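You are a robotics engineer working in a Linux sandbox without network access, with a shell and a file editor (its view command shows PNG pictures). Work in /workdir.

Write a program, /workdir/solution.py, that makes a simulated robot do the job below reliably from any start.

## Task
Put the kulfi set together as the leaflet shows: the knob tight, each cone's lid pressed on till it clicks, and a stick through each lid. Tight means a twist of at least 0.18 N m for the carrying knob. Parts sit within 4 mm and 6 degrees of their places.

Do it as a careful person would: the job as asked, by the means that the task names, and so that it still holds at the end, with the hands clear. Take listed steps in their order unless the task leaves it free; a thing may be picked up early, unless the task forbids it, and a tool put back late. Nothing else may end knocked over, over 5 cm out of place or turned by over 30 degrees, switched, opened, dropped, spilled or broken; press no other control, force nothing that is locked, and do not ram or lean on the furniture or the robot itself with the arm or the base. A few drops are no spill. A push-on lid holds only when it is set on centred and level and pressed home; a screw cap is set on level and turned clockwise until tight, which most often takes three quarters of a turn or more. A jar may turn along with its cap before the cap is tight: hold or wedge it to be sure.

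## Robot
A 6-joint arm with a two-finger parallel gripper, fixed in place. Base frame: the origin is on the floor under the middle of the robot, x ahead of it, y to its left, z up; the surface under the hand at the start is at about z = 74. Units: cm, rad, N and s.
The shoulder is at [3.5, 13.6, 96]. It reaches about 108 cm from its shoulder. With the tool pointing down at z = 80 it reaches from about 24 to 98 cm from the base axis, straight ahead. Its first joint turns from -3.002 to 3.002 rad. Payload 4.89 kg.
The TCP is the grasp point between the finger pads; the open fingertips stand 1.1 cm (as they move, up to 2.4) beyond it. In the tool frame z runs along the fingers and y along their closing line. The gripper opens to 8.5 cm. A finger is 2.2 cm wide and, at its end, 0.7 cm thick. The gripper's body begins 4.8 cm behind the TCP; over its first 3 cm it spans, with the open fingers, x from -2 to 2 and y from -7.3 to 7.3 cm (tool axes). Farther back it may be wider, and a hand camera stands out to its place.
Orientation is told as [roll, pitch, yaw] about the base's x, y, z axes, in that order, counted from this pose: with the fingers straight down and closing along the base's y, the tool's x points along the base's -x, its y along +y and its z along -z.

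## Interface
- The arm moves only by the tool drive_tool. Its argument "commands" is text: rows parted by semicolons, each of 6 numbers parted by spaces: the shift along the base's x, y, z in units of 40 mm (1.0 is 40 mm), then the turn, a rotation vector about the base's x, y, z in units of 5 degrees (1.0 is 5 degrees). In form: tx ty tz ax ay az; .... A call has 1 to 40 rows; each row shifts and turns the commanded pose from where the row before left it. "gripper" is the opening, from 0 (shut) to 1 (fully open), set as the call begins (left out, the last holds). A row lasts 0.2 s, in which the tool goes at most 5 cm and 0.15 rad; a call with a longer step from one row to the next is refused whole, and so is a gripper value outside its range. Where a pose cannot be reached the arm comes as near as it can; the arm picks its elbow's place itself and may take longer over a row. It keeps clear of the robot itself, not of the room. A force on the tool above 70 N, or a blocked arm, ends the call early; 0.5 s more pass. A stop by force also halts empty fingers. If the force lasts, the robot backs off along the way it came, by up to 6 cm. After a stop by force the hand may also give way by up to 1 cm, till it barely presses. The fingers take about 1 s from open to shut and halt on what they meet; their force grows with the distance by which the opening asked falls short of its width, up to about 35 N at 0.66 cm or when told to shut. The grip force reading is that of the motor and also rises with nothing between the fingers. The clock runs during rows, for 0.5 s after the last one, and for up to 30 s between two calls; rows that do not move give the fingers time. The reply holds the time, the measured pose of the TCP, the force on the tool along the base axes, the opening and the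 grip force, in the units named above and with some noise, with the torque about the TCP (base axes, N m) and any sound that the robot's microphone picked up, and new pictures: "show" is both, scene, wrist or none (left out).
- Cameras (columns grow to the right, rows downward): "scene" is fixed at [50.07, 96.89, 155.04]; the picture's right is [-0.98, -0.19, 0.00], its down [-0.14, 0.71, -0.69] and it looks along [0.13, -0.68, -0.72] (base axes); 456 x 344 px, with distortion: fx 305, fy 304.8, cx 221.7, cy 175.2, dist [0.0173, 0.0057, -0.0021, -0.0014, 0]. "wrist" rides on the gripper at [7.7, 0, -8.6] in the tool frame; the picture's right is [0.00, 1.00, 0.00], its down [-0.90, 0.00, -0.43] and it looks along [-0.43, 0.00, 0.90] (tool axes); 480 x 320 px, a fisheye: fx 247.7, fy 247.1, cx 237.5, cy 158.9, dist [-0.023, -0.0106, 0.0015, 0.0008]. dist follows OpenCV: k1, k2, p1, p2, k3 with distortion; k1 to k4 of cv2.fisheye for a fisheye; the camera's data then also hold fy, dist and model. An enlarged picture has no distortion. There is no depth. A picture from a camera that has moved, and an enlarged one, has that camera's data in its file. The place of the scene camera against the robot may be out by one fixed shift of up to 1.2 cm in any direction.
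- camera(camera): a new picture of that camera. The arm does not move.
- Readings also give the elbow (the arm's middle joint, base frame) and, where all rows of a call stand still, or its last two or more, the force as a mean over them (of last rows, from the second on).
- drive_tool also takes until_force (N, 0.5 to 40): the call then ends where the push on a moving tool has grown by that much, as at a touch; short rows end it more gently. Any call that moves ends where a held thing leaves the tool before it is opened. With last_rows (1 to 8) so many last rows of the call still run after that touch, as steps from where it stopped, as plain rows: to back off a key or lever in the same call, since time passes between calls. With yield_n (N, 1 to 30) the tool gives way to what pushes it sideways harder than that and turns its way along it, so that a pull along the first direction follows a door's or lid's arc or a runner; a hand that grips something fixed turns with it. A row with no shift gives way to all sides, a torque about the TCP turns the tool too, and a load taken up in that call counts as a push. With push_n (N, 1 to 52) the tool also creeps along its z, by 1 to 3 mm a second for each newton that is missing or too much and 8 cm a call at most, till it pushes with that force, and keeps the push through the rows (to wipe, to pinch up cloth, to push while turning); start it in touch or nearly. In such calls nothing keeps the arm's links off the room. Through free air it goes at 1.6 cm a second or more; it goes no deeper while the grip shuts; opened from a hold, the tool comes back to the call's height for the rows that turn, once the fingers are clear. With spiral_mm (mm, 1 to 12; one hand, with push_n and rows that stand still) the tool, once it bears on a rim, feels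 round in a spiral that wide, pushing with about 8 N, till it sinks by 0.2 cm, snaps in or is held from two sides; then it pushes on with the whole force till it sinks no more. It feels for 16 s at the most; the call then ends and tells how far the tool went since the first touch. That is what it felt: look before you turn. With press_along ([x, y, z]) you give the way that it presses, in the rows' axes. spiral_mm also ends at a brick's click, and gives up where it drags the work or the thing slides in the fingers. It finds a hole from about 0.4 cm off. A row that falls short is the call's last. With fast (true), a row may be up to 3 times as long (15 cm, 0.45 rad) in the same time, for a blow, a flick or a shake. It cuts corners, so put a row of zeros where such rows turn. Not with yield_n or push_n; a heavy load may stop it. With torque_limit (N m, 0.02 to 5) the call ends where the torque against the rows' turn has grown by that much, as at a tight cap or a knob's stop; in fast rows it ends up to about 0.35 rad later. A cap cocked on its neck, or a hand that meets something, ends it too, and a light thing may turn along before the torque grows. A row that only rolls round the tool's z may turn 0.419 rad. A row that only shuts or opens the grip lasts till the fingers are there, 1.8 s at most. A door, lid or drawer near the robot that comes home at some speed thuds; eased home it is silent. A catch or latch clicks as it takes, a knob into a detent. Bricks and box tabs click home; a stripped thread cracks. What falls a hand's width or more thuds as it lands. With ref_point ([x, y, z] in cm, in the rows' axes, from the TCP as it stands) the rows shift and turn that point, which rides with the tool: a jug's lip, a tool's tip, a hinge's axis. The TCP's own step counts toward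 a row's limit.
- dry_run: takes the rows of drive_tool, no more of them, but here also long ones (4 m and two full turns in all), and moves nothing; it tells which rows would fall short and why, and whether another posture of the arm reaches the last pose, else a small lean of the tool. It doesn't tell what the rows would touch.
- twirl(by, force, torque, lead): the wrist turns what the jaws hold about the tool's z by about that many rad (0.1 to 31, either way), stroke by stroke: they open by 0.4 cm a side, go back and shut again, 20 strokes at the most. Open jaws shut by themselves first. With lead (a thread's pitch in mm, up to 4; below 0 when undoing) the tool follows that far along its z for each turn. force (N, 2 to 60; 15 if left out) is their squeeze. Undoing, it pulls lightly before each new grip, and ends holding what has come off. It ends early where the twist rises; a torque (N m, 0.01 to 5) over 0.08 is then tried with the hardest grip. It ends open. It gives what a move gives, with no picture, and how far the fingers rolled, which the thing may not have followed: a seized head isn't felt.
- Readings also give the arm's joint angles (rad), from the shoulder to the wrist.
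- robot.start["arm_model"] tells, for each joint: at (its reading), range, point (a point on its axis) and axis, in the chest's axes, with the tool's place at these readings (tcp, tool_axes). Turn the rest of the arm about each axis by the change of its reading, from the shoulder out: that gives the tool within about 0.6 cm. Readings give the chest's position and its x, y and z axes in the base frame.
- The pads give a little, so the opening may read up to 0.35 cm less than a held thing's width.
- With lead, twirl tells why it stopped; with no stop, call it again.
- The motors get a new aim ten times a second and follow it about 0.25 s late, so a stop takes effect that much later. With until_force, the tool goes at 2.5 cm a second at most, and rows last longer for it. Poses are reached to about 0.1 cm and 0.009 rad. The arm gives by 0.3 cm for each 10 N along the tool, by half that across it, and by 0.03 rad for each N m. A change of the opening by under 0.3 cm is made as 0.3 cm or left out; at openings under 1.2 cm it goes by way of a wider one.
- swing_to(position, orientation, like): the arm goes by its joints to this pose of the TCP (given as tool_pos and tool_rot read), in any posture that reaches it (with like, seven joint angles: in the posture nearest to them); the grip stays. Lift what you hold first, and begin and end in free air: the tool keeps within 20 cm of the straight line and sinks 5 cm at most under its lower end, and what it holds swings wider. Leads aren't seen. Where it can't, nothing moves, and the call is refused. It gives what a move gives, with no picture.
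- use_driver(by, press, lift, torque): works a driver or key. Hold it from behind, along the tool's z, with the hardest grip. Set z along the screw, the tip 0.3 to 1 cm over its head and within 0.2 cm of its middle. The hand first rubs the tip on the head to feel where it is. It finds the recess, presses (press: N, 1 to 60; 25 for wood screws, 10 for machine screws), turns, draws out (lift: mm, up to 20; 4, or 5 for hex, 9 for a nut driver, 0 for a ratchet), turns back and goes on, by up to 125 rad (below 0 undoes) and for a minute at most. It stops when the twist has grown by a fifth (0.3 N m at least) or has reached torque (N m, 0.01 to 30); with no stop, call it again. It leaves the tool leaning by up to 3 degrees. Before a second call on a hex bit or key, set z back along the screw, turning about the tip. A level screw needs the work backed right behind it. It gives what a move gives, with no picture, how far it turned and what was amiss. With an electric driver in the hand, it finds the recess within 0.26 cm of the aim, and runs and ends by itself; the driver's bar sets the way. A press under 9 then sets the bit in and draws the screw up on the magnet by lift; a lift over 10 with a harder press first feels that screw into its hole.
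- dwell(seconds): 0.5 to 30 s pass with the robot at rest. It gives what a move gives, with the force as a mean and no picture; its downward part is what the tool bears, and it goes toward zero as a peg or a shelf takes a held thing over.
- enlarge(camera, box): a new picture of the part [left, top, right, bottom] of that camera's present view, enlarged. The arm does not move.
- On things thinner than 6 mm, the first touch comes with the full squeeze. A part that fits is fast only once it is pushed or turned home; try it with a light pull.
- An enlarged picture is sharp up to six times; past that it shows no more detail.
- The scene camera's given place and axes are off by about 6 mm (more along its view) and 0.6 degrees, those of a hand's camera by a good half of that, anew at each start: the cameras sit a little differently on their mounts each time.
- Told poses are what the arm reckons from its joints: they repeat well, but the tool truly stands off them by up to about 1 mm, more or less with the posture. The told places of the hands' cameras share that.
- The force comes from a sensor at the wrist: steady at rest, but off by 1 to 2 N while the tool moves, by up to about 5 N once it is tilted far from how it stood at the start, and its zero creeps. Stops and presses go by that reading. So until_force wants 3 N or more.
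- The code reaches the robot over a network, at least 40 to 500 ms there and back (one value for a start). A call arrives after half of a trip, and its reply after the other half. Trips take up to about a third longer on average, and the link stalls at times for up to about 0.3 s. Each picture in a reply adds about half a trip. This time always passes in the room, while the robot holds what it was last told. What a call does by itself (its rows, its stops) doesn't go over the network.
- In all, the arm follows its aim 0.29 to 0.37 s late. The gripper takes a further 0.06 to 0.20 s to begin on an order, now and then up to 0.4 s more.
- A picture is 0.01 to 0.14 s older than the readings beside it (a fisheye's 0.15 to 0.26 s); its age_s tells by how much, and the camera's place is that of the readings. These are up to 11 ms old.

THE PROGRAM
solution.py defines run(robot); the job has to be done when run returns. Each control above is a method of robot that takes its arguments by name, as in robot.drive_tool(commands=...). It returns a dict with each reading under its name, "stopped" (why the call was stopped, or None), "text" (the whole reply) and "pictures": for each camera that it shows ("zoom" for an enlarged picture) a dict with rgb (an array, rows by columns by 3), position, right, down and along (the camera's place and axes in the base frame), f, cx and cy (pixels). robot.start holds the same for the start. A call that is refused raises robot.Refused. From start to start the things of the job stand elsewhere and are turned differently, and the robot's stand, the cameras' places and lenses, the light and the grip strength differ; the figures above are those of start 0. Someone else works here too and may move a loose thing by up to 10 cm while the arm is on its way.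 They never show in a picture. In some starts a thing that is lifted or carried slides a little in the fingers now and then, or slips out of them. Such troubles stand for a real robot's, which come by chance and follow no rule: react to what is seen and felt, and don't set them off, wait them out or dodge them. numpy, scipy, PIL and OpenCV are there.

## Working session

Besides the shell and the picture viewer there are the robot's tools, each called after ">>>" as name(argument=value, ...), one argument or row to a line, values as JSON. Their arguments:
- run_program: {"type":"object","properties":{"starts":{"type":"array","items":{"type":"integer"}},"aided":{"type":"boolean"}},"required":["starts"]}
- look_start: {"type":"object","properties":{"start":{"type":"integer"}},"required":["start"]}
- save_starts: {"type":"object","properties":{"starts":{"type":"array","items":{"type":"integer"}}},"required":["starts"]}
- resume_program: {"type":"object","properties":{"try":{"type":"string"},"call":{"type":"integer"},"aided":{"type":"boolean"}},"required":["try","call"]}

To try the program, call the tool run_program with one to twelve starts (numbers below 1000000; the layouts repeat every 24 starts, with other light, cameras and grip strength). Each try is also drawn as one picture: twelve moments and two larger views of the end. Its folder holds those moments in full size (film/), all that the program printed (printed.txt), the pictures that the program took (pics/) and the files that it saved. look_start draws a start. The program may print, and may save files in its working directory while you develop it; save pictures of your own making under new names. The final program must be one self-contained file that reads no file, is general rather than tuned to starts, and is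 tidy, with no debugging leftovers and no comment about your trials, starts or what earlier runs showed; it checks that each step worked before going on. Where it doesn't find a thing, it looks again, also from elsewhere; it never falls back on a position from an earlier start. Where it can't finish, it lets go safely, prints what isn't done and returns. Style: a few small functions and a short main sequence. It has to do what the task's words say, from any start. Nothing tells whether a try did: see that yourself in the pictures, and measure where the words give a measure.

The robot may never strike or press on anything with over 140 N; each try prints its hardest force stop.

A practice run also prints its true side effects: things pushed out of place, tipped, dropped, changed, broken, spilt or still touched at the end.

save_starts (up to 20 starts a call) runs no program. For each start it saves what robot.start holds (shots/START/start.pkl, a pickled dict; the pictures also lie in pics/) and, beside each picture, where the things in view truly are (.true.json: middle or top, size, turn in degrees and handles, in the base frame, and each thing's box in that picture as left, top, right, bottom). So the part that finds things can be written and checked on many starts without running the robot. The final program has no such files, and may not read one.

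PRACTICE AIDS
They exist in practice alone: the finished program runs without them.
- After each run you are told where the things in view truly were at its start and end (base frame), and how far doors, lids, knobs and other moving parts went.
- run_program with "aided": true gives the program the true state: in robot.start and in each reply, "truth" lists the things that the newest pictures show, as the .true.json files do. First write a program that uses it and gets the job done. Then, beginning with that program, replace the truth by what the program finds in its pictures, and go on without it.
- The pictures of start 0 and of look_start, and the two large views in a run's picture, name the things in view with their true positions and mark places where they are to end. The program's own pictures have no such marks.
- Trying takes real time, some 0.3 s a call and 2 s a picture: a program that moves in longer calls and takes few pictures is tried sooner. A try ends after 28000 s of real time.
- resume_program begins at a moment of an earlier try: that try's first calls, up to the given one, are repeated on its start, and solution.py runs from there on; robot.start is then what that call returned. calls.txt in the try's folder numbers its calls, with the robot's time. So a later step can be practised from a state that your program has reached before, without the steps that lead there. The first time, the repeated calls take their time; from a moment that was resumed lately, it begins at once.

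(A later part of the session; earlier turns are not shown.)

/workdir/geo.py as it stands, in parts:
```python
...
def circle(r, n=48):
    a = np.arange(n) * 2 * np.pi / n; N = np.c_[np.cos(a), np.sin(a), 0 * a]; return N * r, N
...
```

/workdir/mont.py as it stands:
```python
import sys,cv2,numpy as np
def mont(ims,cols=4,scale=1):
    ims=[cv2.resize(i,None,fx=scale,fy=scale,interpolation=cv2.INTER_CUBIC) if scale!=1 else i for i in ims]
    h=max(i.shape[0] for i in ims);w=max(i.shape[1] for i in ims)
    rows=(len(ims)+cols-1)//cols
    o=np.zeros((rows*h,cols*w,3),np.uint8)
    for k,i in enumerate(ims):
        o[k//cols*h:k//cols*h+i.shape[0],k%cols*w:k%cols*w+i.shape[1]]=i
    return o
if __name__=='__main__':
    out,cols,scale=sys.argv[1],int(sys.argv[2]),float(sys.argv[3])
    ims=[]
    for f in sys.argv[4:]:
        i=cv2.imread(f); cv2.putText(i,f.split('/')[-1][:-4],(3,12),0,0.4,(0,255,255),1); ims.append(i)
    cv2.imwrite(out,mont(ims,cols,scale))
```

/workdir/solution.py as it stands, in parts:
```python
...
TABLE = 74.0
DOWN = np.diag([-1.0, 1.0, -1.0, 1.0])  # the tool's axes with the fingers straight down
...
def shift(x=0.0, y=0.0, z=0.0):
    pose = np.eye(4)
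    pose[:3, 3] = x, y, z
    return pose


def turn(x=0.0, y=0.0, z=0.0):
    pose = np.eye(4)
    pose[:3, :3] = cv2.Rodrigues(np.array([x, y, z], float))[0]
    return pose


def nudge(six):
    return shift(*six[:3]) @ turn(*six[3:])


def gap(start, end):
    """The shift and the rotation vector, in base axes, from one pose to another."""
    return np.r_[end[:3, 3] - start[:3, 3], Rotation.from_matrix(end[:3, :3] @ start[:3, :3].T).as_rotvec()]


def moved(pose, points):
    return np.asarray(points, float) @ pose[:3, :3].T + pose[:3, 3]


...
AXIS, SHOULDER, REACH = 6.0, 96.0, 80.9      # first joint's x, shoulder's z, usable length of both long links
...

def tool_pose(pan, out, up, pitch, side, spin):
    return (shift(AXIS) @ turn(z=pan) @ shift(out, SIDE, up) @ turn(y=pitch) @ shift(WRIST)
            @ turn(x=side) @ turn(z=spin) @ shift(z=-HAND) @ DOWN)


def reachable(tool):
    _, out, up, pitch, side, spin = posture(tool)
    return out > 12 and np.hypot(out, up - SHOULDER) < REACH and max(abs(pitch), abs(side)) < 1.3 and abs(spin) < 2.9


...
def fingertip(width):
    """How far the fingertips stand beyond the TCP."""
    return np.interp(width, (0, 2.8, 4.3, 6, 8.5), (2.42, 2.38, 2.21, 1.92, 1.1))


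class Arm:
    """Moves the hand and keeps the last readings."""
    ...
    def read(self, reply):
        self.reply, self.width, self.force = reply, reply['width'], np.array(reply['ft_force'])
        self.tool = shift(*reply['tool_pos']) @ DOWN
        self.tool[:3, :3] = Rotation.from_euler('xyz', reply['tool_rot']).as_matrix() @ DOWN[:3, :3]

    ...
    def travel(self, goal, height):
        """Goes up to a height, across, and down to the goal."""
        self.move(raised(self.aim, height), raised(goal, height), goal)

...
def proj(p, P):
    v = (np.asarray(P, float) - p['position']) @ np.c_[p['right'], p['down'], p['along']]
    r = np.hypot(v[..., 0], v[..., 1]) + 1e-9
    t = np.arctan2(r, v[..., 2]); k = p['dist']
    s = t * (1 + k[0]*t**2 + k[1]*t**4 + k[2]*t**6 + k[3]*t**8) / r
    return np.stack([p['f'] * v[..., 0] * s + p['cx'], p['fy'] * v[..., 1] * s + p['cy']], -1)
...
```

```bash
cd /workdir
cat > src/b_parts.py <<'E'


# ---------------------------------------------------------------- the parts, each with its foot at z = 0

def ring(radius, z, x=0.0, y=0.0):
    angles = np.linspace(0, 2 * np.pi, 32, endpoint=False)
    return np.c_[x + radius * np.cos(angles), y + radius * np.sin(angles), np.full(32, z)]


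def plate(length, width, corner, z):
    return np.vstack([ring(corner, z, i * (length / 2 - corner), j * (width / 2 - corner))
                      for i, j in product((-1, 1), (-1, 1))])


# How well a pixel fits a material, from log(green / red), log(green / blue) and log(green),
# each counted from the table top's own, which takes out the light and the camera's colour cast.
MATERIALS = {
    'table': lambda a, b, light: 1.5 - np.hypot(a, b) / 0.17,
    'steel': lambda a, b, light: 1.1 - np.hypot(a - 0.48, b + 0.12) / 0.45,
    'dark': lambda a, b, light: np.minimum(1.4 - np.hypot(a - 0.5, b + 0.14) / 0.25, 2 - light / 0.35),
    'shade': lambda a, b, light: 0.7 - light / 1.5,
    'paper': lambda a, b, light: np.minimum(1.5 - np.hypot(a - 0.45, b + 0.08) / 0.2, light / 0.5),
    'teal': lambda a, b, light: (a - 0.35) / 0.75,
    'orange': lambda a, b, light: (b - 0.5 * a) / 0.65,
    'wood': lambda a, b, light: np.minimum((b + 0.3 * a - 0.02) / 0.13, a / 0.15),
    'bamboo': lambda a, b, light: 1.2 - np.hypot(a - 0.33, b - 0.4) / 0.45,
}


@dataclass(frozen=True, eq=False)
class Kind:
    name: str
    material: str       # what lies inside its outlines
    outlines: list      # corner points of convex bodies: the first is solid, the others are holes in it
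    bulk: list          # upright cylinders that enclose it: x, y, top, radius
    grip: float = 0.0   # the height at which it is gripped
    width: float = 0.0  # the opening that is read then
    turns: int = 24     # in how many directions it is the same


HOLES = [(0, -4.4), (0, 4.4), (-6.2, -4.4), (6.2, -4.4), (-6.2, 4.4), (6.2, 4.4)]
SOCKETS = list(product((-4, 0, 4), (-2, 2)))

BASE = Kind('base', 'steel', [plate(21.0, 17.0, 2.0, 1.0)],
            [(x, y, 1.0, 5.5) for x, y in HOLES] + [(0, 0, 10.3, 1.0)], turns=2)
RACK = Kind('rack', 'teal', [np.r_[plate(19.66, 15.64, 2.0, 3.9), plate(19.66, 15.64, 2.0, 4.2)]]
            + [ring(1.85, 4.05, x, y) for x, y in HOLES],
            [(x, y, 4.2, 4.6) for x, y in HOLES] + [(0, 0, 7.9, 1.5)], grip=7.4, width=2.0, turns=2)
KNOB = Kind('knob', 'steel', [np.r_[ring(1.5, 0), ring(1.5, 2.9)]], [(0, 0, 3.0, 1.6)], grip=2.4, width=3.05)
CONE = Kind('cone', 'shade', [ring(2.05, 8.2)], [(0, 0, 8.2, 2.2)], grip=7.8, width=4.2)
LID = Kind('lid', 'orange', [np.r_[ring(2.5, 0), ring(2.5, 0.95), ring(2.35, 1.1)]],
           [(0, 0, 1.1, 2.6), (0, 0, 2.0, 0.7)], grip=1.6, width=1.4)
STICK = Kind('stick', 'bamboo', [np.r_[ring(0.1, 0), ring(0.2, 0.15), ring(0.2, 14)]], [(0, 0, 14, 0.5)],
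             grip=13.0, width=0.38)
BLOCK = Kind('block', 'wood', [np.r_[plate(12, 6.4, 0.6, 0), plate(12, 6.4, 0.6, 3)]],
             [(x, 0, 3.0, 4.0) for x in (-3.5, 0, 3.5)], turns=2)
E
cat > src/c_eye.py <<'E'


# ---------------------------------------------------------------- measuring in the wrist camera's pictures

def camera_pose(picture):
    pose = shift(*picture['position'])
    pose[:3, :3] = Rotation.from_matrix(np.c_[picture['right'], picture['down'], picture['along']]).as_matrix()
    return pose


def pixels(picture, points):
    """Where points, given in the camera's axes, lie in its picture."""
    x, y, z = np.moveaxis(points, -1, 0)
    scale = 1 / np.maximum(z, 1e-3)
    if picture.get('model') == 'fisheye':
        off = np.hypot(x, y) + 1e-9
        angle = np.arctan2(off, z)
        scale = angle * np.polyval([*picture['dist'][::-1], 1], angle ** 2) / off
    return picture['cx'] + picture['f'] * scale * x, picture['cy'] + picture.get('fy', picture['f']) * scale * y


def silhouette(corners):
    """Evenly spaced points on a convex body's outline with the outward normals, in the camera's axes."""
    loop = corners[cv2.convexHull((corners[:, :2] / corners[:, 2:]).astype(np.float32), returnPoints=False)[:, 0]]
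    sides = np.roll(loop, -1, 0) - loop
    ends = np.cumsum(norm(sides, axis=1))
    along = np.linspace(0, ends[-1], int(ends[-1] * 2) + 24, endpoint=False)
    side = np.searchsorted(ends, along, 'right')
    points = loop[side] + sides[side] * (1 - (ends[side] - along) / norm(sides[side], axis=1))[:, None]
    normals = np.cross(sides[side], points)
    return points, normals / norm(normals, axis=1, keepdims=True)


class View:
    """One picture of the wrist camera."""

    def __init__(self, eye, picture):
        self.eye, self.picture, self.maps = eye, picture, {}
        self.tool, self.width, self.told = eye.arm.tool, eye.arm.width, camera_pose(picture)

    @property
    def camera(self):
        return self.told @ self.eye.mount

    def likeness(self, material, points):
        """How much like a material the picture is, from 0 to 1, at points in the camera's axes."""
        if material not in self.maps:
            rgb = cv2.GaussianBlur(self.picture['rgb'].astype(np.float32), (0, 0), 0.7)
            red, green, blue = np.moveaxis(np.log((rgb + 8) / (self.eye.table_colour + 8)), -1, 0)
            self.maps[material] = np.clip(MATERIALS[material](green - red, green - blue, green), 0, 1)
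        return ndimage.map_coordinates(self.maps[material], pixels(self.picture, points)[::-1], order=1, mode='nearest')

    def shows(self, points):
        """Which points, in the camera's axes, are in the picture and not behind the fingers."""
        column, row = pixels(self.picture, points)
        rows, columns = self.picture['rgb'].shape[:2]
        inside = (column > 2) & (column < columns - 3) & (row > 2) & (row < rows - 3)
        inside &= points[..., 2] > 0.55 * norm(points, axis=-1)
        mount = inv(self.tool) @ self.camera
        (x, y, z), (x0, _, z0) = np.moveaxis(moved(mount, points), -1, 0), mount[:3, 3]
        share = np.minimum((fingertip(self.width) + 0.15 - z0) / np.maximum(z - z0, 1e-3), 1)
        x, y = x0 + share * (x - x0), share * y
        return inside & ~((x < 1.3) & ((abs(y) > self.width / 2 - 0.1) | (x < -5)))

    def edges(self, kind, pose, span):
        """Points of a part's outline, the normals of the planes in which edges are seen near them, and their strength."""
        found = []
        for index, corners in enumerate(kind.outlines):
            points, normals = silhouette(moved(inv(self.camera) @ pose, corners))
            pixel = np.median(norm(points, axis=1)) / self.picture['f']
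            offsets = np.linspace(-1, 1, 41) * max(span, 3 * pixel)
            spacing = offsets[1] - offsets[0]
            profile = self.likeness(kind.material, points[:, None] + offsets[:, None] * normals[:, None])
            blur = max(pixel, spacing, 0.02) / spacing
            fall = ndimage.gaussian_filter1d(profile, blur, order=1, mode='nearest') * blur * (3 if index else -3)
            best = np.clip((fall * np.exp(-(offsets / offsets[0]) ** 2)).argmax(1), 1, 39)
            before, strength, after = (fall[np.arange(len(best)), best + k] for k in (-1, 0, 1))
            offset = offsets[best] + spacing * np.clip((after - before) / (4 * strength - 2 * (before + after) + 1e-9), -1, 1)
            planes = normals - points * (offset / (points ** 2).sum(1))[:, None]
            found.append(np.c_[points, planes, strength, np.full(len(best), pixel)][self.shows(points)])
        found = np.vstack(found)
        return found[:, :3], found[:, 3:6], found[:, 6], found[:, 7]


def fit(views, kind, guess, slack, spans=(0.9, 0.6, 0.3, 0.15, 0.12), mount_slack=(0,) * 6):
    """Fits a part's outlines to the pictures. Gives its pose and the share of the outline that was found.

    The slacks tell how far the part (about its grip point) and the camera's mount may be out in shift and turn.
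    """
    eye, pivot = views[0].eye, shift(z=kind.grip)
    mount, slack, change = eye.mount, np.r_[slack, mount_slack], np.zeros(12)
    pose, share = guess, 0.0
    for span in spans:
        rows, misses, clear, near = [], [], [], []
        for view in views:
            points, planes, strength, pixel = view.edges(kind, pose, span)
            to_part = inv(pose @ pivot) @ view.camera
            facing = planes @ to_part[:3, :3].T
            rows.append(np.c_[facing, np.cross(moved(to_part, points), facing), -planes, -np.cross(points, planes)])
            misses.append((planes * points).sum(1))
            clear.append(strength > 0.15)
            near.append(np.maximum(1.2 * pixel, 0.08))
        rows, misses, clear, near = (np.concatenate(each) for each in (rows, misses, clear, near))
        rows, rest, start = rows * slack, misses, change
        for scale in np.geomspace(span, span / 4, 6):
            weighted = rows.T * clear / (1 + (rest / scale) ** 2) ** 2 / (2 * scale) ** 2
            change = np.linalg.solve(weighted @ rows + np.eye(12), weighted @ (rows @ start - misses))
            rest = misses + rows @ (change - start)
        pose = guess @ pivot @ nudge((change * slack)[:6]) @ inv(pivot)
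        eye.mount = mount @ nudge((change * slack)[6:])
        share = (clear & (abs(rest) < near)).sum() / max(len(rest), 20)
    return pose, share
E
cat > dev.py <<'E'
import pickle, glob, types, sys, time
import numpy as np, cv2
from mont import mont
src=''.join(open(f).read() for f in sorted(glob.glob('/workdir/src/*.py')))
exec(compile(src,'src','exec'),globals())
np.set_printoptions(precision=3,suppress=True,linewidth=200)
def fake_eye(table, mount=np.eye(4)):
    e=types.SimpleNamespace(arm=types.SimpleNamespace(),mount=mount,table_colour=np.array(table,float)); return e
def mkview(e,l,width=8.5):
    T=shift(*l['tool_pos']); T[:3,:3]=Rotation.from_euler('xyz',l['tool_rot']).as_matrix()@DOWN[:3,:3]
    e.arm.tool=T; e.arm.width=l.get('width',width); return View(e,l['pic'])
def draw(v,kind,pose,im=None,col=(0,255,0),label=''):
    im=v.picture['rgb'][...,::-1].copy() if im is None else im
    for c in kind.outlines:
        P,N=silhouette(moved(inv(v.camera)@pose,c)); s=v.shows(P)
        for u,w,k in zip(*pixels(v.picture,P),s):
            if abs(u)<2000 and abs(w)<2000: cv2.circle(im,(int(u*16),int(w*16)),14,col if k else (255,0,255),-1,cv2.LINE_AA,4)
    if label: cv2.putText(im,label,(3,14),0,0.5,(0,255,255),1)
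    return im
def survey(s):
    L=pickle.load(open(f'/workdir/runs/{"006" if s<36 else "016"}_start{s}/log.pkl','rb'))
    T={}
    for l in L['log']:
        for t in l['truth']: T[(t['name'],tuple(t['centre']))]=t
    return L,list(T.values())
def tpose(t,z=TABLE): return shift(*t['centre'][:2],z)@turn(z=np.radians(t['yaw']))
def xyw(p): return np.r_[p[:3,3],np.degrees(np.arctan2(p[1,0],p[0,0]))]
E
cat > t1.py <<'E'
from dev import *
ims=[]
for s in range(36,48):
    L,T=survey(s)
    e=fake_eye(np.median(L['log'][0]['pic']['rgb'][40:190,120:360].reshape(-1,3),0))
    V=[mkview(e,l) for l in L['zooms']]
    t=[t for t in T if t['name']=='carrier base'][0]
    t0=time.time()
    p,q=fit(V,BASE,tpose(t)@shift(.4,-.3)@turn(z=.05),(1,1,0,0,0,.1),mount_slack=(.5,.5,.5,.01,.01,.01),spans=(1.5,1,.6,.3,.15,.12))
    m=gap(np.eye(4),e.mount)
    print(s,xyw(p)-xyw(tpose(t)),round(q,2),m[:3],np.degrees(m[3:]),np.array([fit([v],BASE,p,(1,1,0,0,0,.1))[0][:2,3]-p[:2,3] for v in V]).std(0),round(time.time()-t0,2))
    if s in (36,41): ims+=[draw(v,BASE,p) for v in V]
cv2.imwrite('v/a.png',mont(ims,6,0.55))
E
python3 t1.py
```

```text
36 [-0.095 -0.197  0.    -0.16 ] 0.99 [-0.116  0.047 -0.052] [0.148 0.414 0.205] [0.01  0.024] 0.15
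37 [-0.21   0.066  0.     0.231] 1.0 [ 0.024  0.082 -0.489] [-0.403  0.007  0.06 ] [0.011 0.021] 0.13
38 [-0.125  0.135  0.     0.035] 1.0 [ 0.224 -0.18   0.034] [-0.293  0.245 -0.15 ] [0.008 0.017] 0.11
39 [-0.11   0.086  0.    -0.591] 1.0 [ 0.213 -0.368 -0.286] [-0.318 -0.196  0.312] [0.004 0.035] 0.11
40 [-0.087 -0.034  0.    -0.358] 1.0 [0.108 0.032 0.158] [0.203 0.017 0.382] [0.009 0.027] 0.12
41 [0.066 0.165 0.    0.014] 0.97 [0.111 0.003 0.569] [0.125 0.334 0.129] [0.007 0.034] 0.12
42 [ 0.083 -0.081  0.    -0.082] 0.99 [0.096 0.064 0.223] [-0.286  0.148  0.268] [0.011 0.03 ] 0.12
43 [-0.061 -0.018  0.     0.025] 1.0 [-0.295 -0.322  0.233] [ 0.279 -0.054  0.379] [0.01  0.015] 0.13
44 [-0.053 -0.043  0.    -0.51 ] 0.99 [ 0.358  0.178 -0.25 ] [-0.326  0.07   0.253] [0.01  0.024] 0.13
45 [-0.109  0.1    0.    -0.426] 1.0 [-0.029  0.094  0.22 ] [ 0.087 -0.138  0.138] [0.009 0.014] 0.13
46 [-0.081  0.106  0.    -0.085] 1.0 [-0.134 -0.049 -0.577] [-0.265 -0.109  0.215] [0.008 0.019] 0.13
47 [ 0.025  0.077  0.    -0.512] 0.99 [-0.138  0.194  0.3  ] [ 0.135 -0.206 -0.267] [0.006 0.029] 0.12
```

View /workdir/v/a.png

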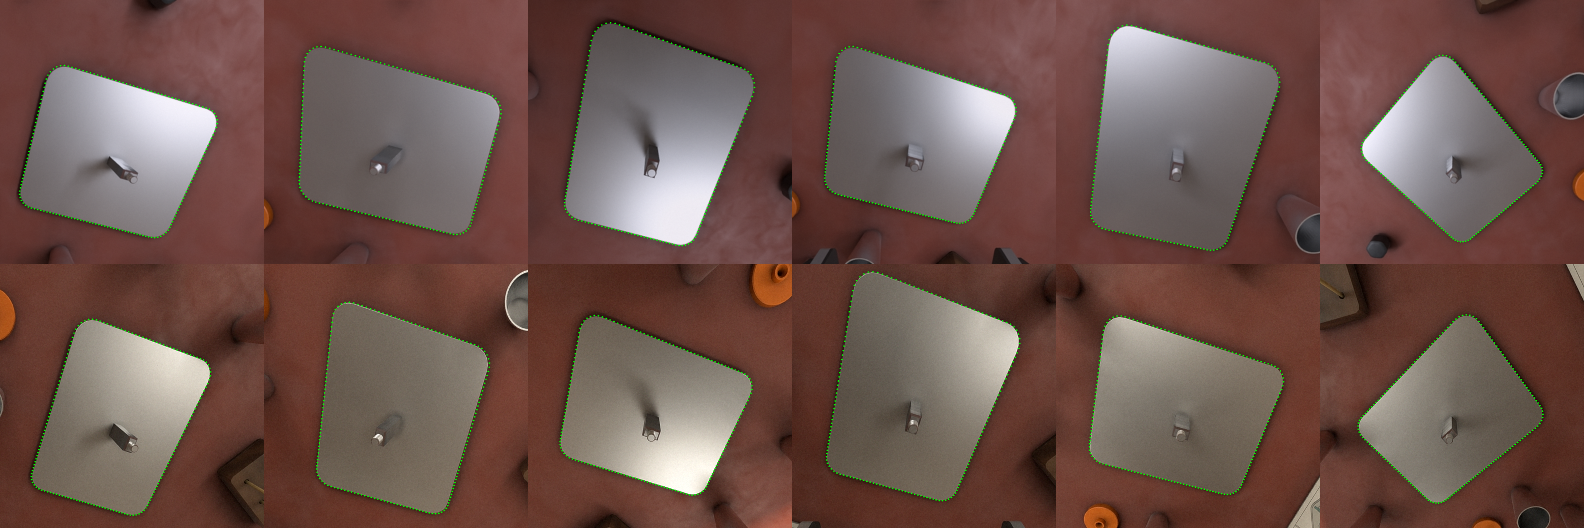

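```bash
cd /workdir && cat > src/d_find.py <<'E'


# ---------------------------------------------------------------- finding things on the table

CELL = 0.4
GRID = np.stack(np.meshgrid(np.arange(20, 120, CELL), np.arange(-48, 100, CELL), [0.0], indexing='ij'), -1)[:, :, 0]
FLAT = np.array([1, 1, 0, 0, 0, 0.1])  # the slack of a thing that stands on the table


def overhead(views, material, height):
    """A map of the table: how much like a material the pictures are at a height above it."""
    total, weights = 0, 1e-12
    for view in views:
        points = moved(inv(view.camera), GRID + (0, 0, TABLE + height))
        weight = view.shows(points) / norm(points, axis=-1) ** 4
        total, weights = total + weight * view.likeness(material, points), weights + weight
    return (total / weights).astype(np.float32)


def spots(chart, outline, yaws, count, least=0.3):
    """The poses on the table at which a map is most like an outline, filled inside and empty around."""
    radius = norm(outline[:, :2], axis=1).max()
    half = int((radius + 1.6) / CELL)
    scores = []
    for yaw in yaws:
        inside = np.zeros((2 * half + 1,) * 2, np.uint8)
        corners = np.int32(16 * (moved(turn(z=yaw), outline)[:, 1::-1] / CELL + half))
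        cv2.fillConvexPoly(inside, cv2.convexHull(corners), 1, shift=4)
        around = ndimage.binary_dilation(inside, iterations=3) - inside
        scores.append(cv2.filter2D(chart, -1, inside / inside.sum() - around / around.sum()))
    score, best = np.max(scores, 0), np.argmax(scores, 0)
    for _ in range(count):
        cell = np.unravel_index(score.argmax(), score.shape)
        if score[cell] < least:
            return
        yield shift(*GRID[cell][:2], TABLE) @ turn(z=yaws[best[cell]])
        score[norm(GRID - GRID[cell], axis=-1) < radius + 2] = 0
E
cat > t2.py <<'E'
from dev import *
names={'base':'carrier base','rack':'cone rack','knob':'carrying knob','cone':'kulfi cone','lid':'cone lid'}
def prep(s):
    L,T=survey(s)
    e=fake_eye(np.median(L['log'][0]['pic']['rgb'][40:190,120:360].reshape(-1,3),0))
    V=[mkview(e,l) for l in L['log']]
    t=[t for t in T if t['name']=='carrier base'][0]
    Z=[mkview(e,l) for l in L.get('zooms',[])] or V
    fit(Z,BASE,tpose(t),(1,1,0,0,0,.1),mount_slack=(.5,.5,.5,.01,.01,.01),spans=(1.5,1,.6,.3,.15,.12))
    return V,T
if __name__=='__main__':
  for s in map(int,sys.argv[1:]):
    V,T=prep(s); t0=time.time(); out=f'{s} '
    st=np.mean([t['centre'] for t in T if t['name']=='bamboo stick'],0)
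    for kind,mat,h,n in ((BASE,'steel',1,2),(RACK,'teal',4,2),(BLOCK,'wood',2.5,3),(KNOB,'dark',1.8,8),(CONE,'dark',8.2,10),(LID,'orange',1,9)):
        ch=overhead(V,mat,h)
        good,bad=[],[]
        for p in spots(ch,kind.outlines[0],np.arange(0,np.pi,.15) if kind.turns==2 else [0],n,.2):
            p,q=fit(V,kind,p,FLAT)
            if kind is LID: (good if q>.6 else bad).append(round(q,2)); continue
            C=[t['centre'] for t in T if t['name']==names[kind.name]] if kind is not BLOCK else [st]
            d=min([norm(np.array(c[:2])-p[:2,3]) for c in C]+[99])
            (good if d<.7 else bad).append(round(q,2))
        out+=f'{kind.name} {len(good)}:{min(good+[9])}/{max(bad+[0])}  '
    print(out,round(time.time()-t0,1))
E
python3 t2.py $(seq 24 47)
```

```text
24 base 1:1.0/0.16  rack 1:0.87/0.21  block 0:9/0.56  knob 1:0.65/0.52  cone 4:0.34/0.35  lid 6:0.73/0   2.0
25 base 1:1.0/0.26  rack 1:0.97/0  block 1:0.65/0.17  knob 1:0.67/0.26  cone 6:0.37/0.55  lid 6:0.92/0   1.8
26 base 1:1.0/0.44  rack 1:0.9/0.1  block 1:0.64/0.22  knob 1:0.73/0.46  cone 5:0.35/0.39  lid 6:0.72/0   2.1
27 base 1:0.97/0.37  rack 1:0.83/0.12  block 1:0.7/0.21  knob 1:0.61/0.41  cone 6:0.38/0.4  lid 6:0.83/0   2.2
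28 base 1:0.98/0.42  rack 1:0.92/0.07  block 1:0.61/0.29  knob 1:0.61/0.2  cone 6:0.44/0.45  lid 6:0.75/0   2.1
29 base 1:0.97/0.49  rack 1:0.78/0.19  block 1:0.6/0.16  knob 1:0.86/0.3  cone 6:0.34/0.51  lid 6:0.75/0   2.2
30 base 1:0.93/0.41  rack 1:0.94/0  block 1:0.68/0.23  knob 0:9/0.62  cone 5:0.2/0.55  lid 6:0.92/0   2.0
31 base 1:1.0/0.34  rack 1:0.95/0.2  block 1:0.66/0.27  knob 1:0.7/0.27  cone 6:0.32/0.29  lid 6:0.68/0   2.2
32 base 1:1.0/0.4  rack 1:0.92/0  block 1:0.52/0.52  knob 1:0.74/0.24  cone 6:0.41/0.49  lid 6:0.69/0   2.0
33 base 1:0.98/0.19  rack 1:0.79/0  block 1:0.59/0.25  knob 1:0.64/0.3  cone 6:0.33/0.31  lid 6:0.78/0   2.0
34 base 1:1.0/0.31  rack 1:0.97/0.14  block 1:0.65/0.23  knob 1:0.52/0.47  cone 6:0.38/0.24  lid 6:0.85/0   2.0
35 base 1:0.98/0.27  rack 1:0.89/0  block 1:0.65/0.23  knob 1:0.84/0.37  cone 6:0.26/0.13  lid 6:0.74/0   2.0
36 base 1:1.0/0.27  rack 1:0.89/0  block 1:0.57/0.3  knob 1:0.8/0.27  cone 6:0.35/0.4  lid 6:0.92/0   2.1
37 base 1:1.0/0.29  rack 1:0.92/0  block 1:0.59/0.28  knob 1:0.56/0.76  cone 5:0.36/0.3  lid 6:0.92/0   2.1
38 base 1:1.0/0.27  rack 1:0.9/0.09  block 1:0.57/0.51  knob 1:0.55/0.44  cone 6:0.37/0.41  lid 5:0.78/0.49   2.2
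39 base 1:1.0/0.27  rack 1:0.86/0  block 1:0.55/0.24  knob 1:0.66/0.27  cone 6:0.41/0.31  lid 6:0.82/0   1.9
40 base 1:0.98/0.41  rack 1:0.89/0.14  block 1:0.57/0.16  knob 1:0.63/0.27  cone 6:0.33/0.45  lid 6:0.83/0   2.1
41 base 1:0.96/0.13  rack 1:0.91/0.1  block 1:0.63/0.31  knob 1:0.53/0.37  cone 6:0.36/0.13  lid 6:0.75/0   2.0
42 base 1:1.0/0.26  rack 1:0.9/0  block 1:0.67/0.25  knob 1:0.66/0.44  cone 6:0.42/0.14  lid 6:0.79/0   1.8
43 base 1:0.97/0.19  rack 1:0.92/0  block 1:0.64/0.35  knob 1:0.67/0.33  cone 6:0.25/0.55  lid 6:0.81/0   1.8
44 base 1:0.99/0.38  rack 1:0.94/0  block 1:0.56/0.25  knob 1:0.61/0.31  cone 6:0.32/0.33  lid 6:0.92/0   1.7
45 base 1:0.97/0.39  rack 1:0.92/0.13  block 1:0.66/0.27  knob 1:0.64/0.28  cone 6:0.4/0.27  lid 6:0.84/0   1.9
46 base 1:0.98/0.4  rack 1:0.9/0.1  block 1:0.61/0.41  knob 1:0.73/0.33  cone 6:0.43/0.47  lid 5:0.96/0   1.9
47 base 1:0.99/0.28  rack 1:0.95/0.22  block 1:0.52/0.11  knob 1:0.69/0.26  cone 6:0.31/0.19  lid 6:0.69/0   1.9
```

```bash
cd /workdir && cat > t3.py <<'E'
from t2 import *
ims=[]
for s in map(int,sys.argv[1:]):
    V,T=prep(s)
    for mat,h,nm in (('table',0,''),('dark',8.2,'kulfi cone'),('dark',1.8,'carrying knob'),('wood',2.5,'bamboo stick')):
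        im=cv2.cvtColor(np.uint8(overhead(V,mat,h)*255),cv2.COLOR_GRAY2BGR)
        for t in T:
            if t['name']==nm: cv2.circle(im,(int((t['centre'][1]+48)/CELL),int((t['centre'][0]-20)/CELL)),9 if 'stick' not in nm else 1,(0,0,255),1)
        ims.append(im)
cv2.imwrite('v/a.png',mont(ims,4,1))
E
python3 t3.py 24 30 37 46
```

```text
(no output)
```

View /workdir/v/a.png

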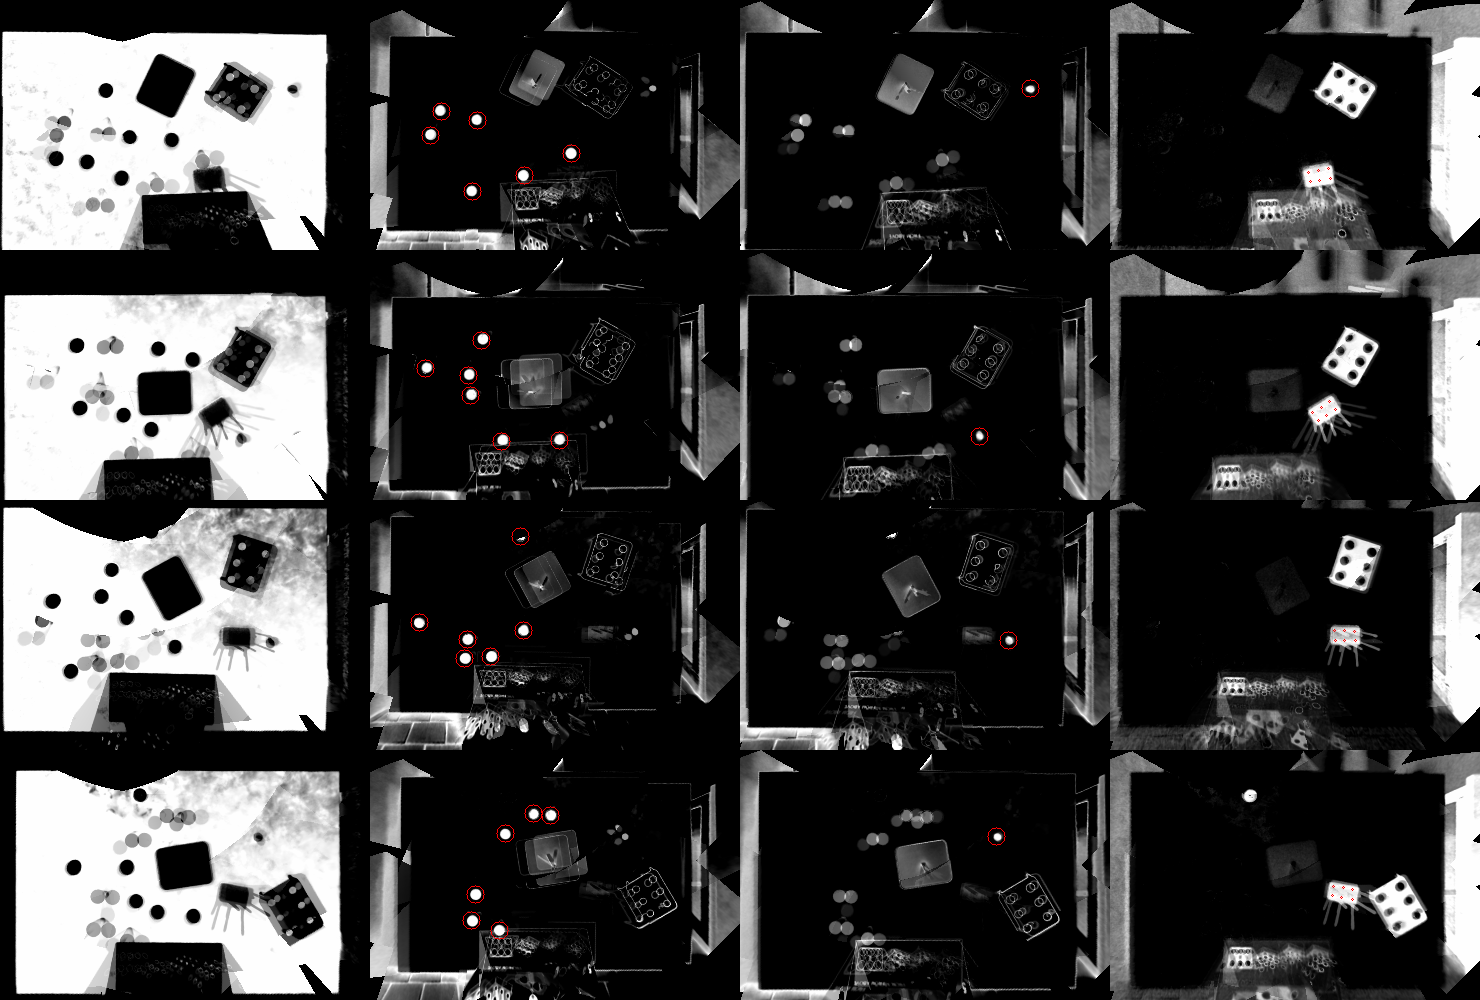

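```bash
cd /workdir && cat > t4.py <<'E'
from t2 import *
for s in (24,30,37,46,41,33):
    V,T=prep(s); tb=overhead(V,'table',0)>.25
    top=ndimage.binary_fill_holes(tb); lab,n=ndimage.label(top); top=lab==np.argmax(np.bincount(lab[lab>0]))
    last=np.array([np.nonzero(top[:,j])[0].max() if top[:,j].any() else 999 for j in range(top.shape[1])])
    m=np.percentile(last,10); js=np.nonzero(abs(last-m)<4)[0]; x0=20+m*CELL; y0,y1=-48+js.min()*CELL,-48+js.max()*CELL
    best=[]
    for dx in np.arange(-1,1.6,.25):
      for a in np.arange(40,85,1.5):
        u,w=np.meshgrid(np.arange(1,14,.3),np.arange(y0+4,y1-4,.3))
        P=np.stack([x0+dx+u*np.cos(np.radians(a)),w,74+u*np.sin(np.radians(a))],-1)
        S=[];M=[]
        for v in V[3:]:
            Q=moved(inv(v.camera),P); S.append(v.likeness('shade',Q)); M.append(v.shows(Q))
        S=np.array(S);M=np.array(M); mu=(S*M).sum(0)/np.maximum(M.sum(0),1)
        best.append((((S-mu)**2*M).sum()/(M.sum(0)-1).clip(0).sum(),dx,a))
    print(s,x0,y0,y1,min(best))
E
python3 t4.py; cat > e8.py <<'E'
import pickle
def run(robot):
    robot.start = robot.drive_tool(commands='0 0 0 0 0 0', show='both', gripper=1)
    arm = Arm(robot); log = []; zooms = []
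    for rho, deg, lean in ((36,-20,0),(36,18,0),(40,55,0),(60,45,0),(60,16,0),(60,-14,0),(80,-14,10),(80,6,10),(80,26,10),(80,46,10)):
        goal = shift(AXIS) @ turn(z=np.radians(deg)) @ shift(rho, 0, 108) @ turn(y=-np.radians(lean)) @ DOWN
        arm.travel(goal, 108)
        r = robot.camera(camera='wrist')
        log.append(dict(pic=r['pictures']['wrist'], truth=r['truth'], tool_pos=arm.reply['tool_pos'], tool_rot=arm.reply['tool_rot'], q=arm.reply['joint angles']))
    for yaw, lean, z in ((0, 0, 90), (1.5, 0, 90), (-1.5, 0, 90), (1.3, .7, 88), (-1.5, .7, 88), (0, -.4, 95)):
        goal = shift(80.1, 11.3, z) @ turn(z=yaw) @ turn(y=-lean) @ DOWN
        if not reachable(goal): continue
        arm.travel(goal, 102)
        w = robot.camera(camera='wrist')['pictures']['wrist']
        u = np.array(pixels(w, moved(inv(camera_pose(w)), [(80.1 + i, 11.3 + j, 76) for i in (-6, 6) for j in (-6, 6)]))).T
        box = [int(v) for v in np.clip(np.r_[u.min(0), u.max(0)], 0, (480, 320, 480, 320))]
        zooms.append(dict(tag='cone', pic=robot.enlarge(camera='wrist', box=box)['pictures']['zoom'], tool_pos=arm.reply['tool_pos'], tool_rot=arm.reply['tool_rot'], box=box))
    pickle.dump(dict(log=log, zooms=zooms, start=robot.start), open('log.pkl', 'wb'))
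E
cat src/*.py e8.py > solution.py
```

```text
24 96.4 10.0 50.0 (np.float64(0.003586412415904427), np.float64(0.5), np.float64(59.5))
30 103.2 -6.0 35.60000000000001 (np.float64(0.007348177067675554), np.float64(1.5), np.float64(70.0))
37 89.2 2.4000000000000057 33.60000000000001 (np.float64(0.0010339063125901647), np.float64(-0.25), np.float64(61.0))
46 96.80000000000001 -1.5999999999999943 40.400000000000006 (np.float64(0.00227840651470305), np.float64(0.75), np.float64(67.0))
41 99.2 0.8000000000000043 42.0 (np.float64(0.0043357594024821715), np.float64(-0.25), np.float64(61.0))
33 97.96000000000001 14.800000000000004 45.60000000000001 (np.float64(0.007574648125576441), np.float64(0.0), np.float64(56.5))
```

>>> resume_program(
  try="runs/010_start1",
  call=156,
  aided=true,
)

```text
start 1: the program ran to its end; ended at 542 s after 40 calls; force stops 0; side effects: none; picture: runs/017_start1/film.png
truly, at the start (base frame, cm): carrier base middle [62.7, 28.2, 79.1], turned -88.0 degrees; cone rack middle [56.8, 57.6, 77.9], turned -3.0 degrees; kulfi cone middle [71.5, 10.7, 78.1], turned -5.0 degrees; bamboo stick middle [79.5, 50.5, 81.5], turned -119.0 degrees; kulfi cone middle [78.3, 3.1, 78.1], turned -171.0 degrees; bamboo stick middle [77.5, 47.0, 81.5], turned -119.0 degrees; kulfi cone middle [86.7, -2.9, 78.1], turned 33.0 degrees; bamboo stick middle [75.6, 43.5, 81.5], turned -119.0 degrees; kulfi cone middle [77.4, 30.4, 78.1], turned 27.0 degrees; bamboo stick middle [83.0, 49.0, 81.5], turned -119.0 degrees; kulfi cone middle [83.0, 19.5, 78.1], turned -100.0 degrees; bamboo stick middle [80.8, 45.2, 81.5], turned -119.0 degrees; kulfi cone middle [69.6, -17.8, 78.1], turned -33.0 degrees; bamboo stick middle [79.1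, 42.0, 81.5], turned -119.0 degrees; carrying knob middle [49.3, 43.2, 75.5], turned -167.0 degrees; cone lid middle [54.9, -13.2, 75.0], turned 99.0 degrees
truly, at the end (base frame, cm): carrier base middle [62.7, 28.3, 79.1], turned -88.0 degrees; cone rack middle [62.6, 28.2, 78.9], turned -88.0 degrees; kulfi cone middle [58.1, 34.3, 79.1], turned -4.0 degrees; bamboo stick middle [79.5, 50.5, 81.5], turned -119.0 degrees; kulfi cone middle [80.1, 11.3, 75.8], turned 176.0 degrees; bamboo stick middle [77.5, 47.0, 81.5], turned -119.0 degrees; kulfi cone middle [86.7, -2.9, 78.1], turned 33.0 degrees; bamboo stick middle [75.6, 43.5, 81.5], turned -119.0 degrees; kulfi cone middle [58.5, 21.9, 79.1], turned 26.0 degrees; bamboo stick middle [83.0, 49.0, 81.5], turned -119.0 degrees; kulfi cone middle [67.3, 22.3, 79.1], turned -104.0 degrees; bamboo stick middle [80.8, 45.2, 81.5], turned -119.0 degrees; kulfi cone middle [69.6, -17.8, 78.1], turned -33.0 degrees; bamboo stick middle [79.1, 42.0, 81.5], turned -119.0 degrees; carrying knob middle [62.7, 28.2, 84.4], turned 179.0 degrees; cone lid middle [67.3, 22.3, 83.4], turned 106.0 degrees
```

```bash
cd /workdir && python3 - <<'E'
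from dev import *
L=pickle.load(open('runs/017_start1/log.pkl','rb'))
ims=[l['pic']['rgb'][...,::-1].copy() for l in L['zooms']]
a=mont(ims,6,0.55); b=mont([L['log'][k]['pic']['rgb'][...,::-1].copy() for k in (4,5,7)],3,1.1)
cv2.imwrite('v/a.png',mont([a,b],1))
E
```

```text
(no output)
```

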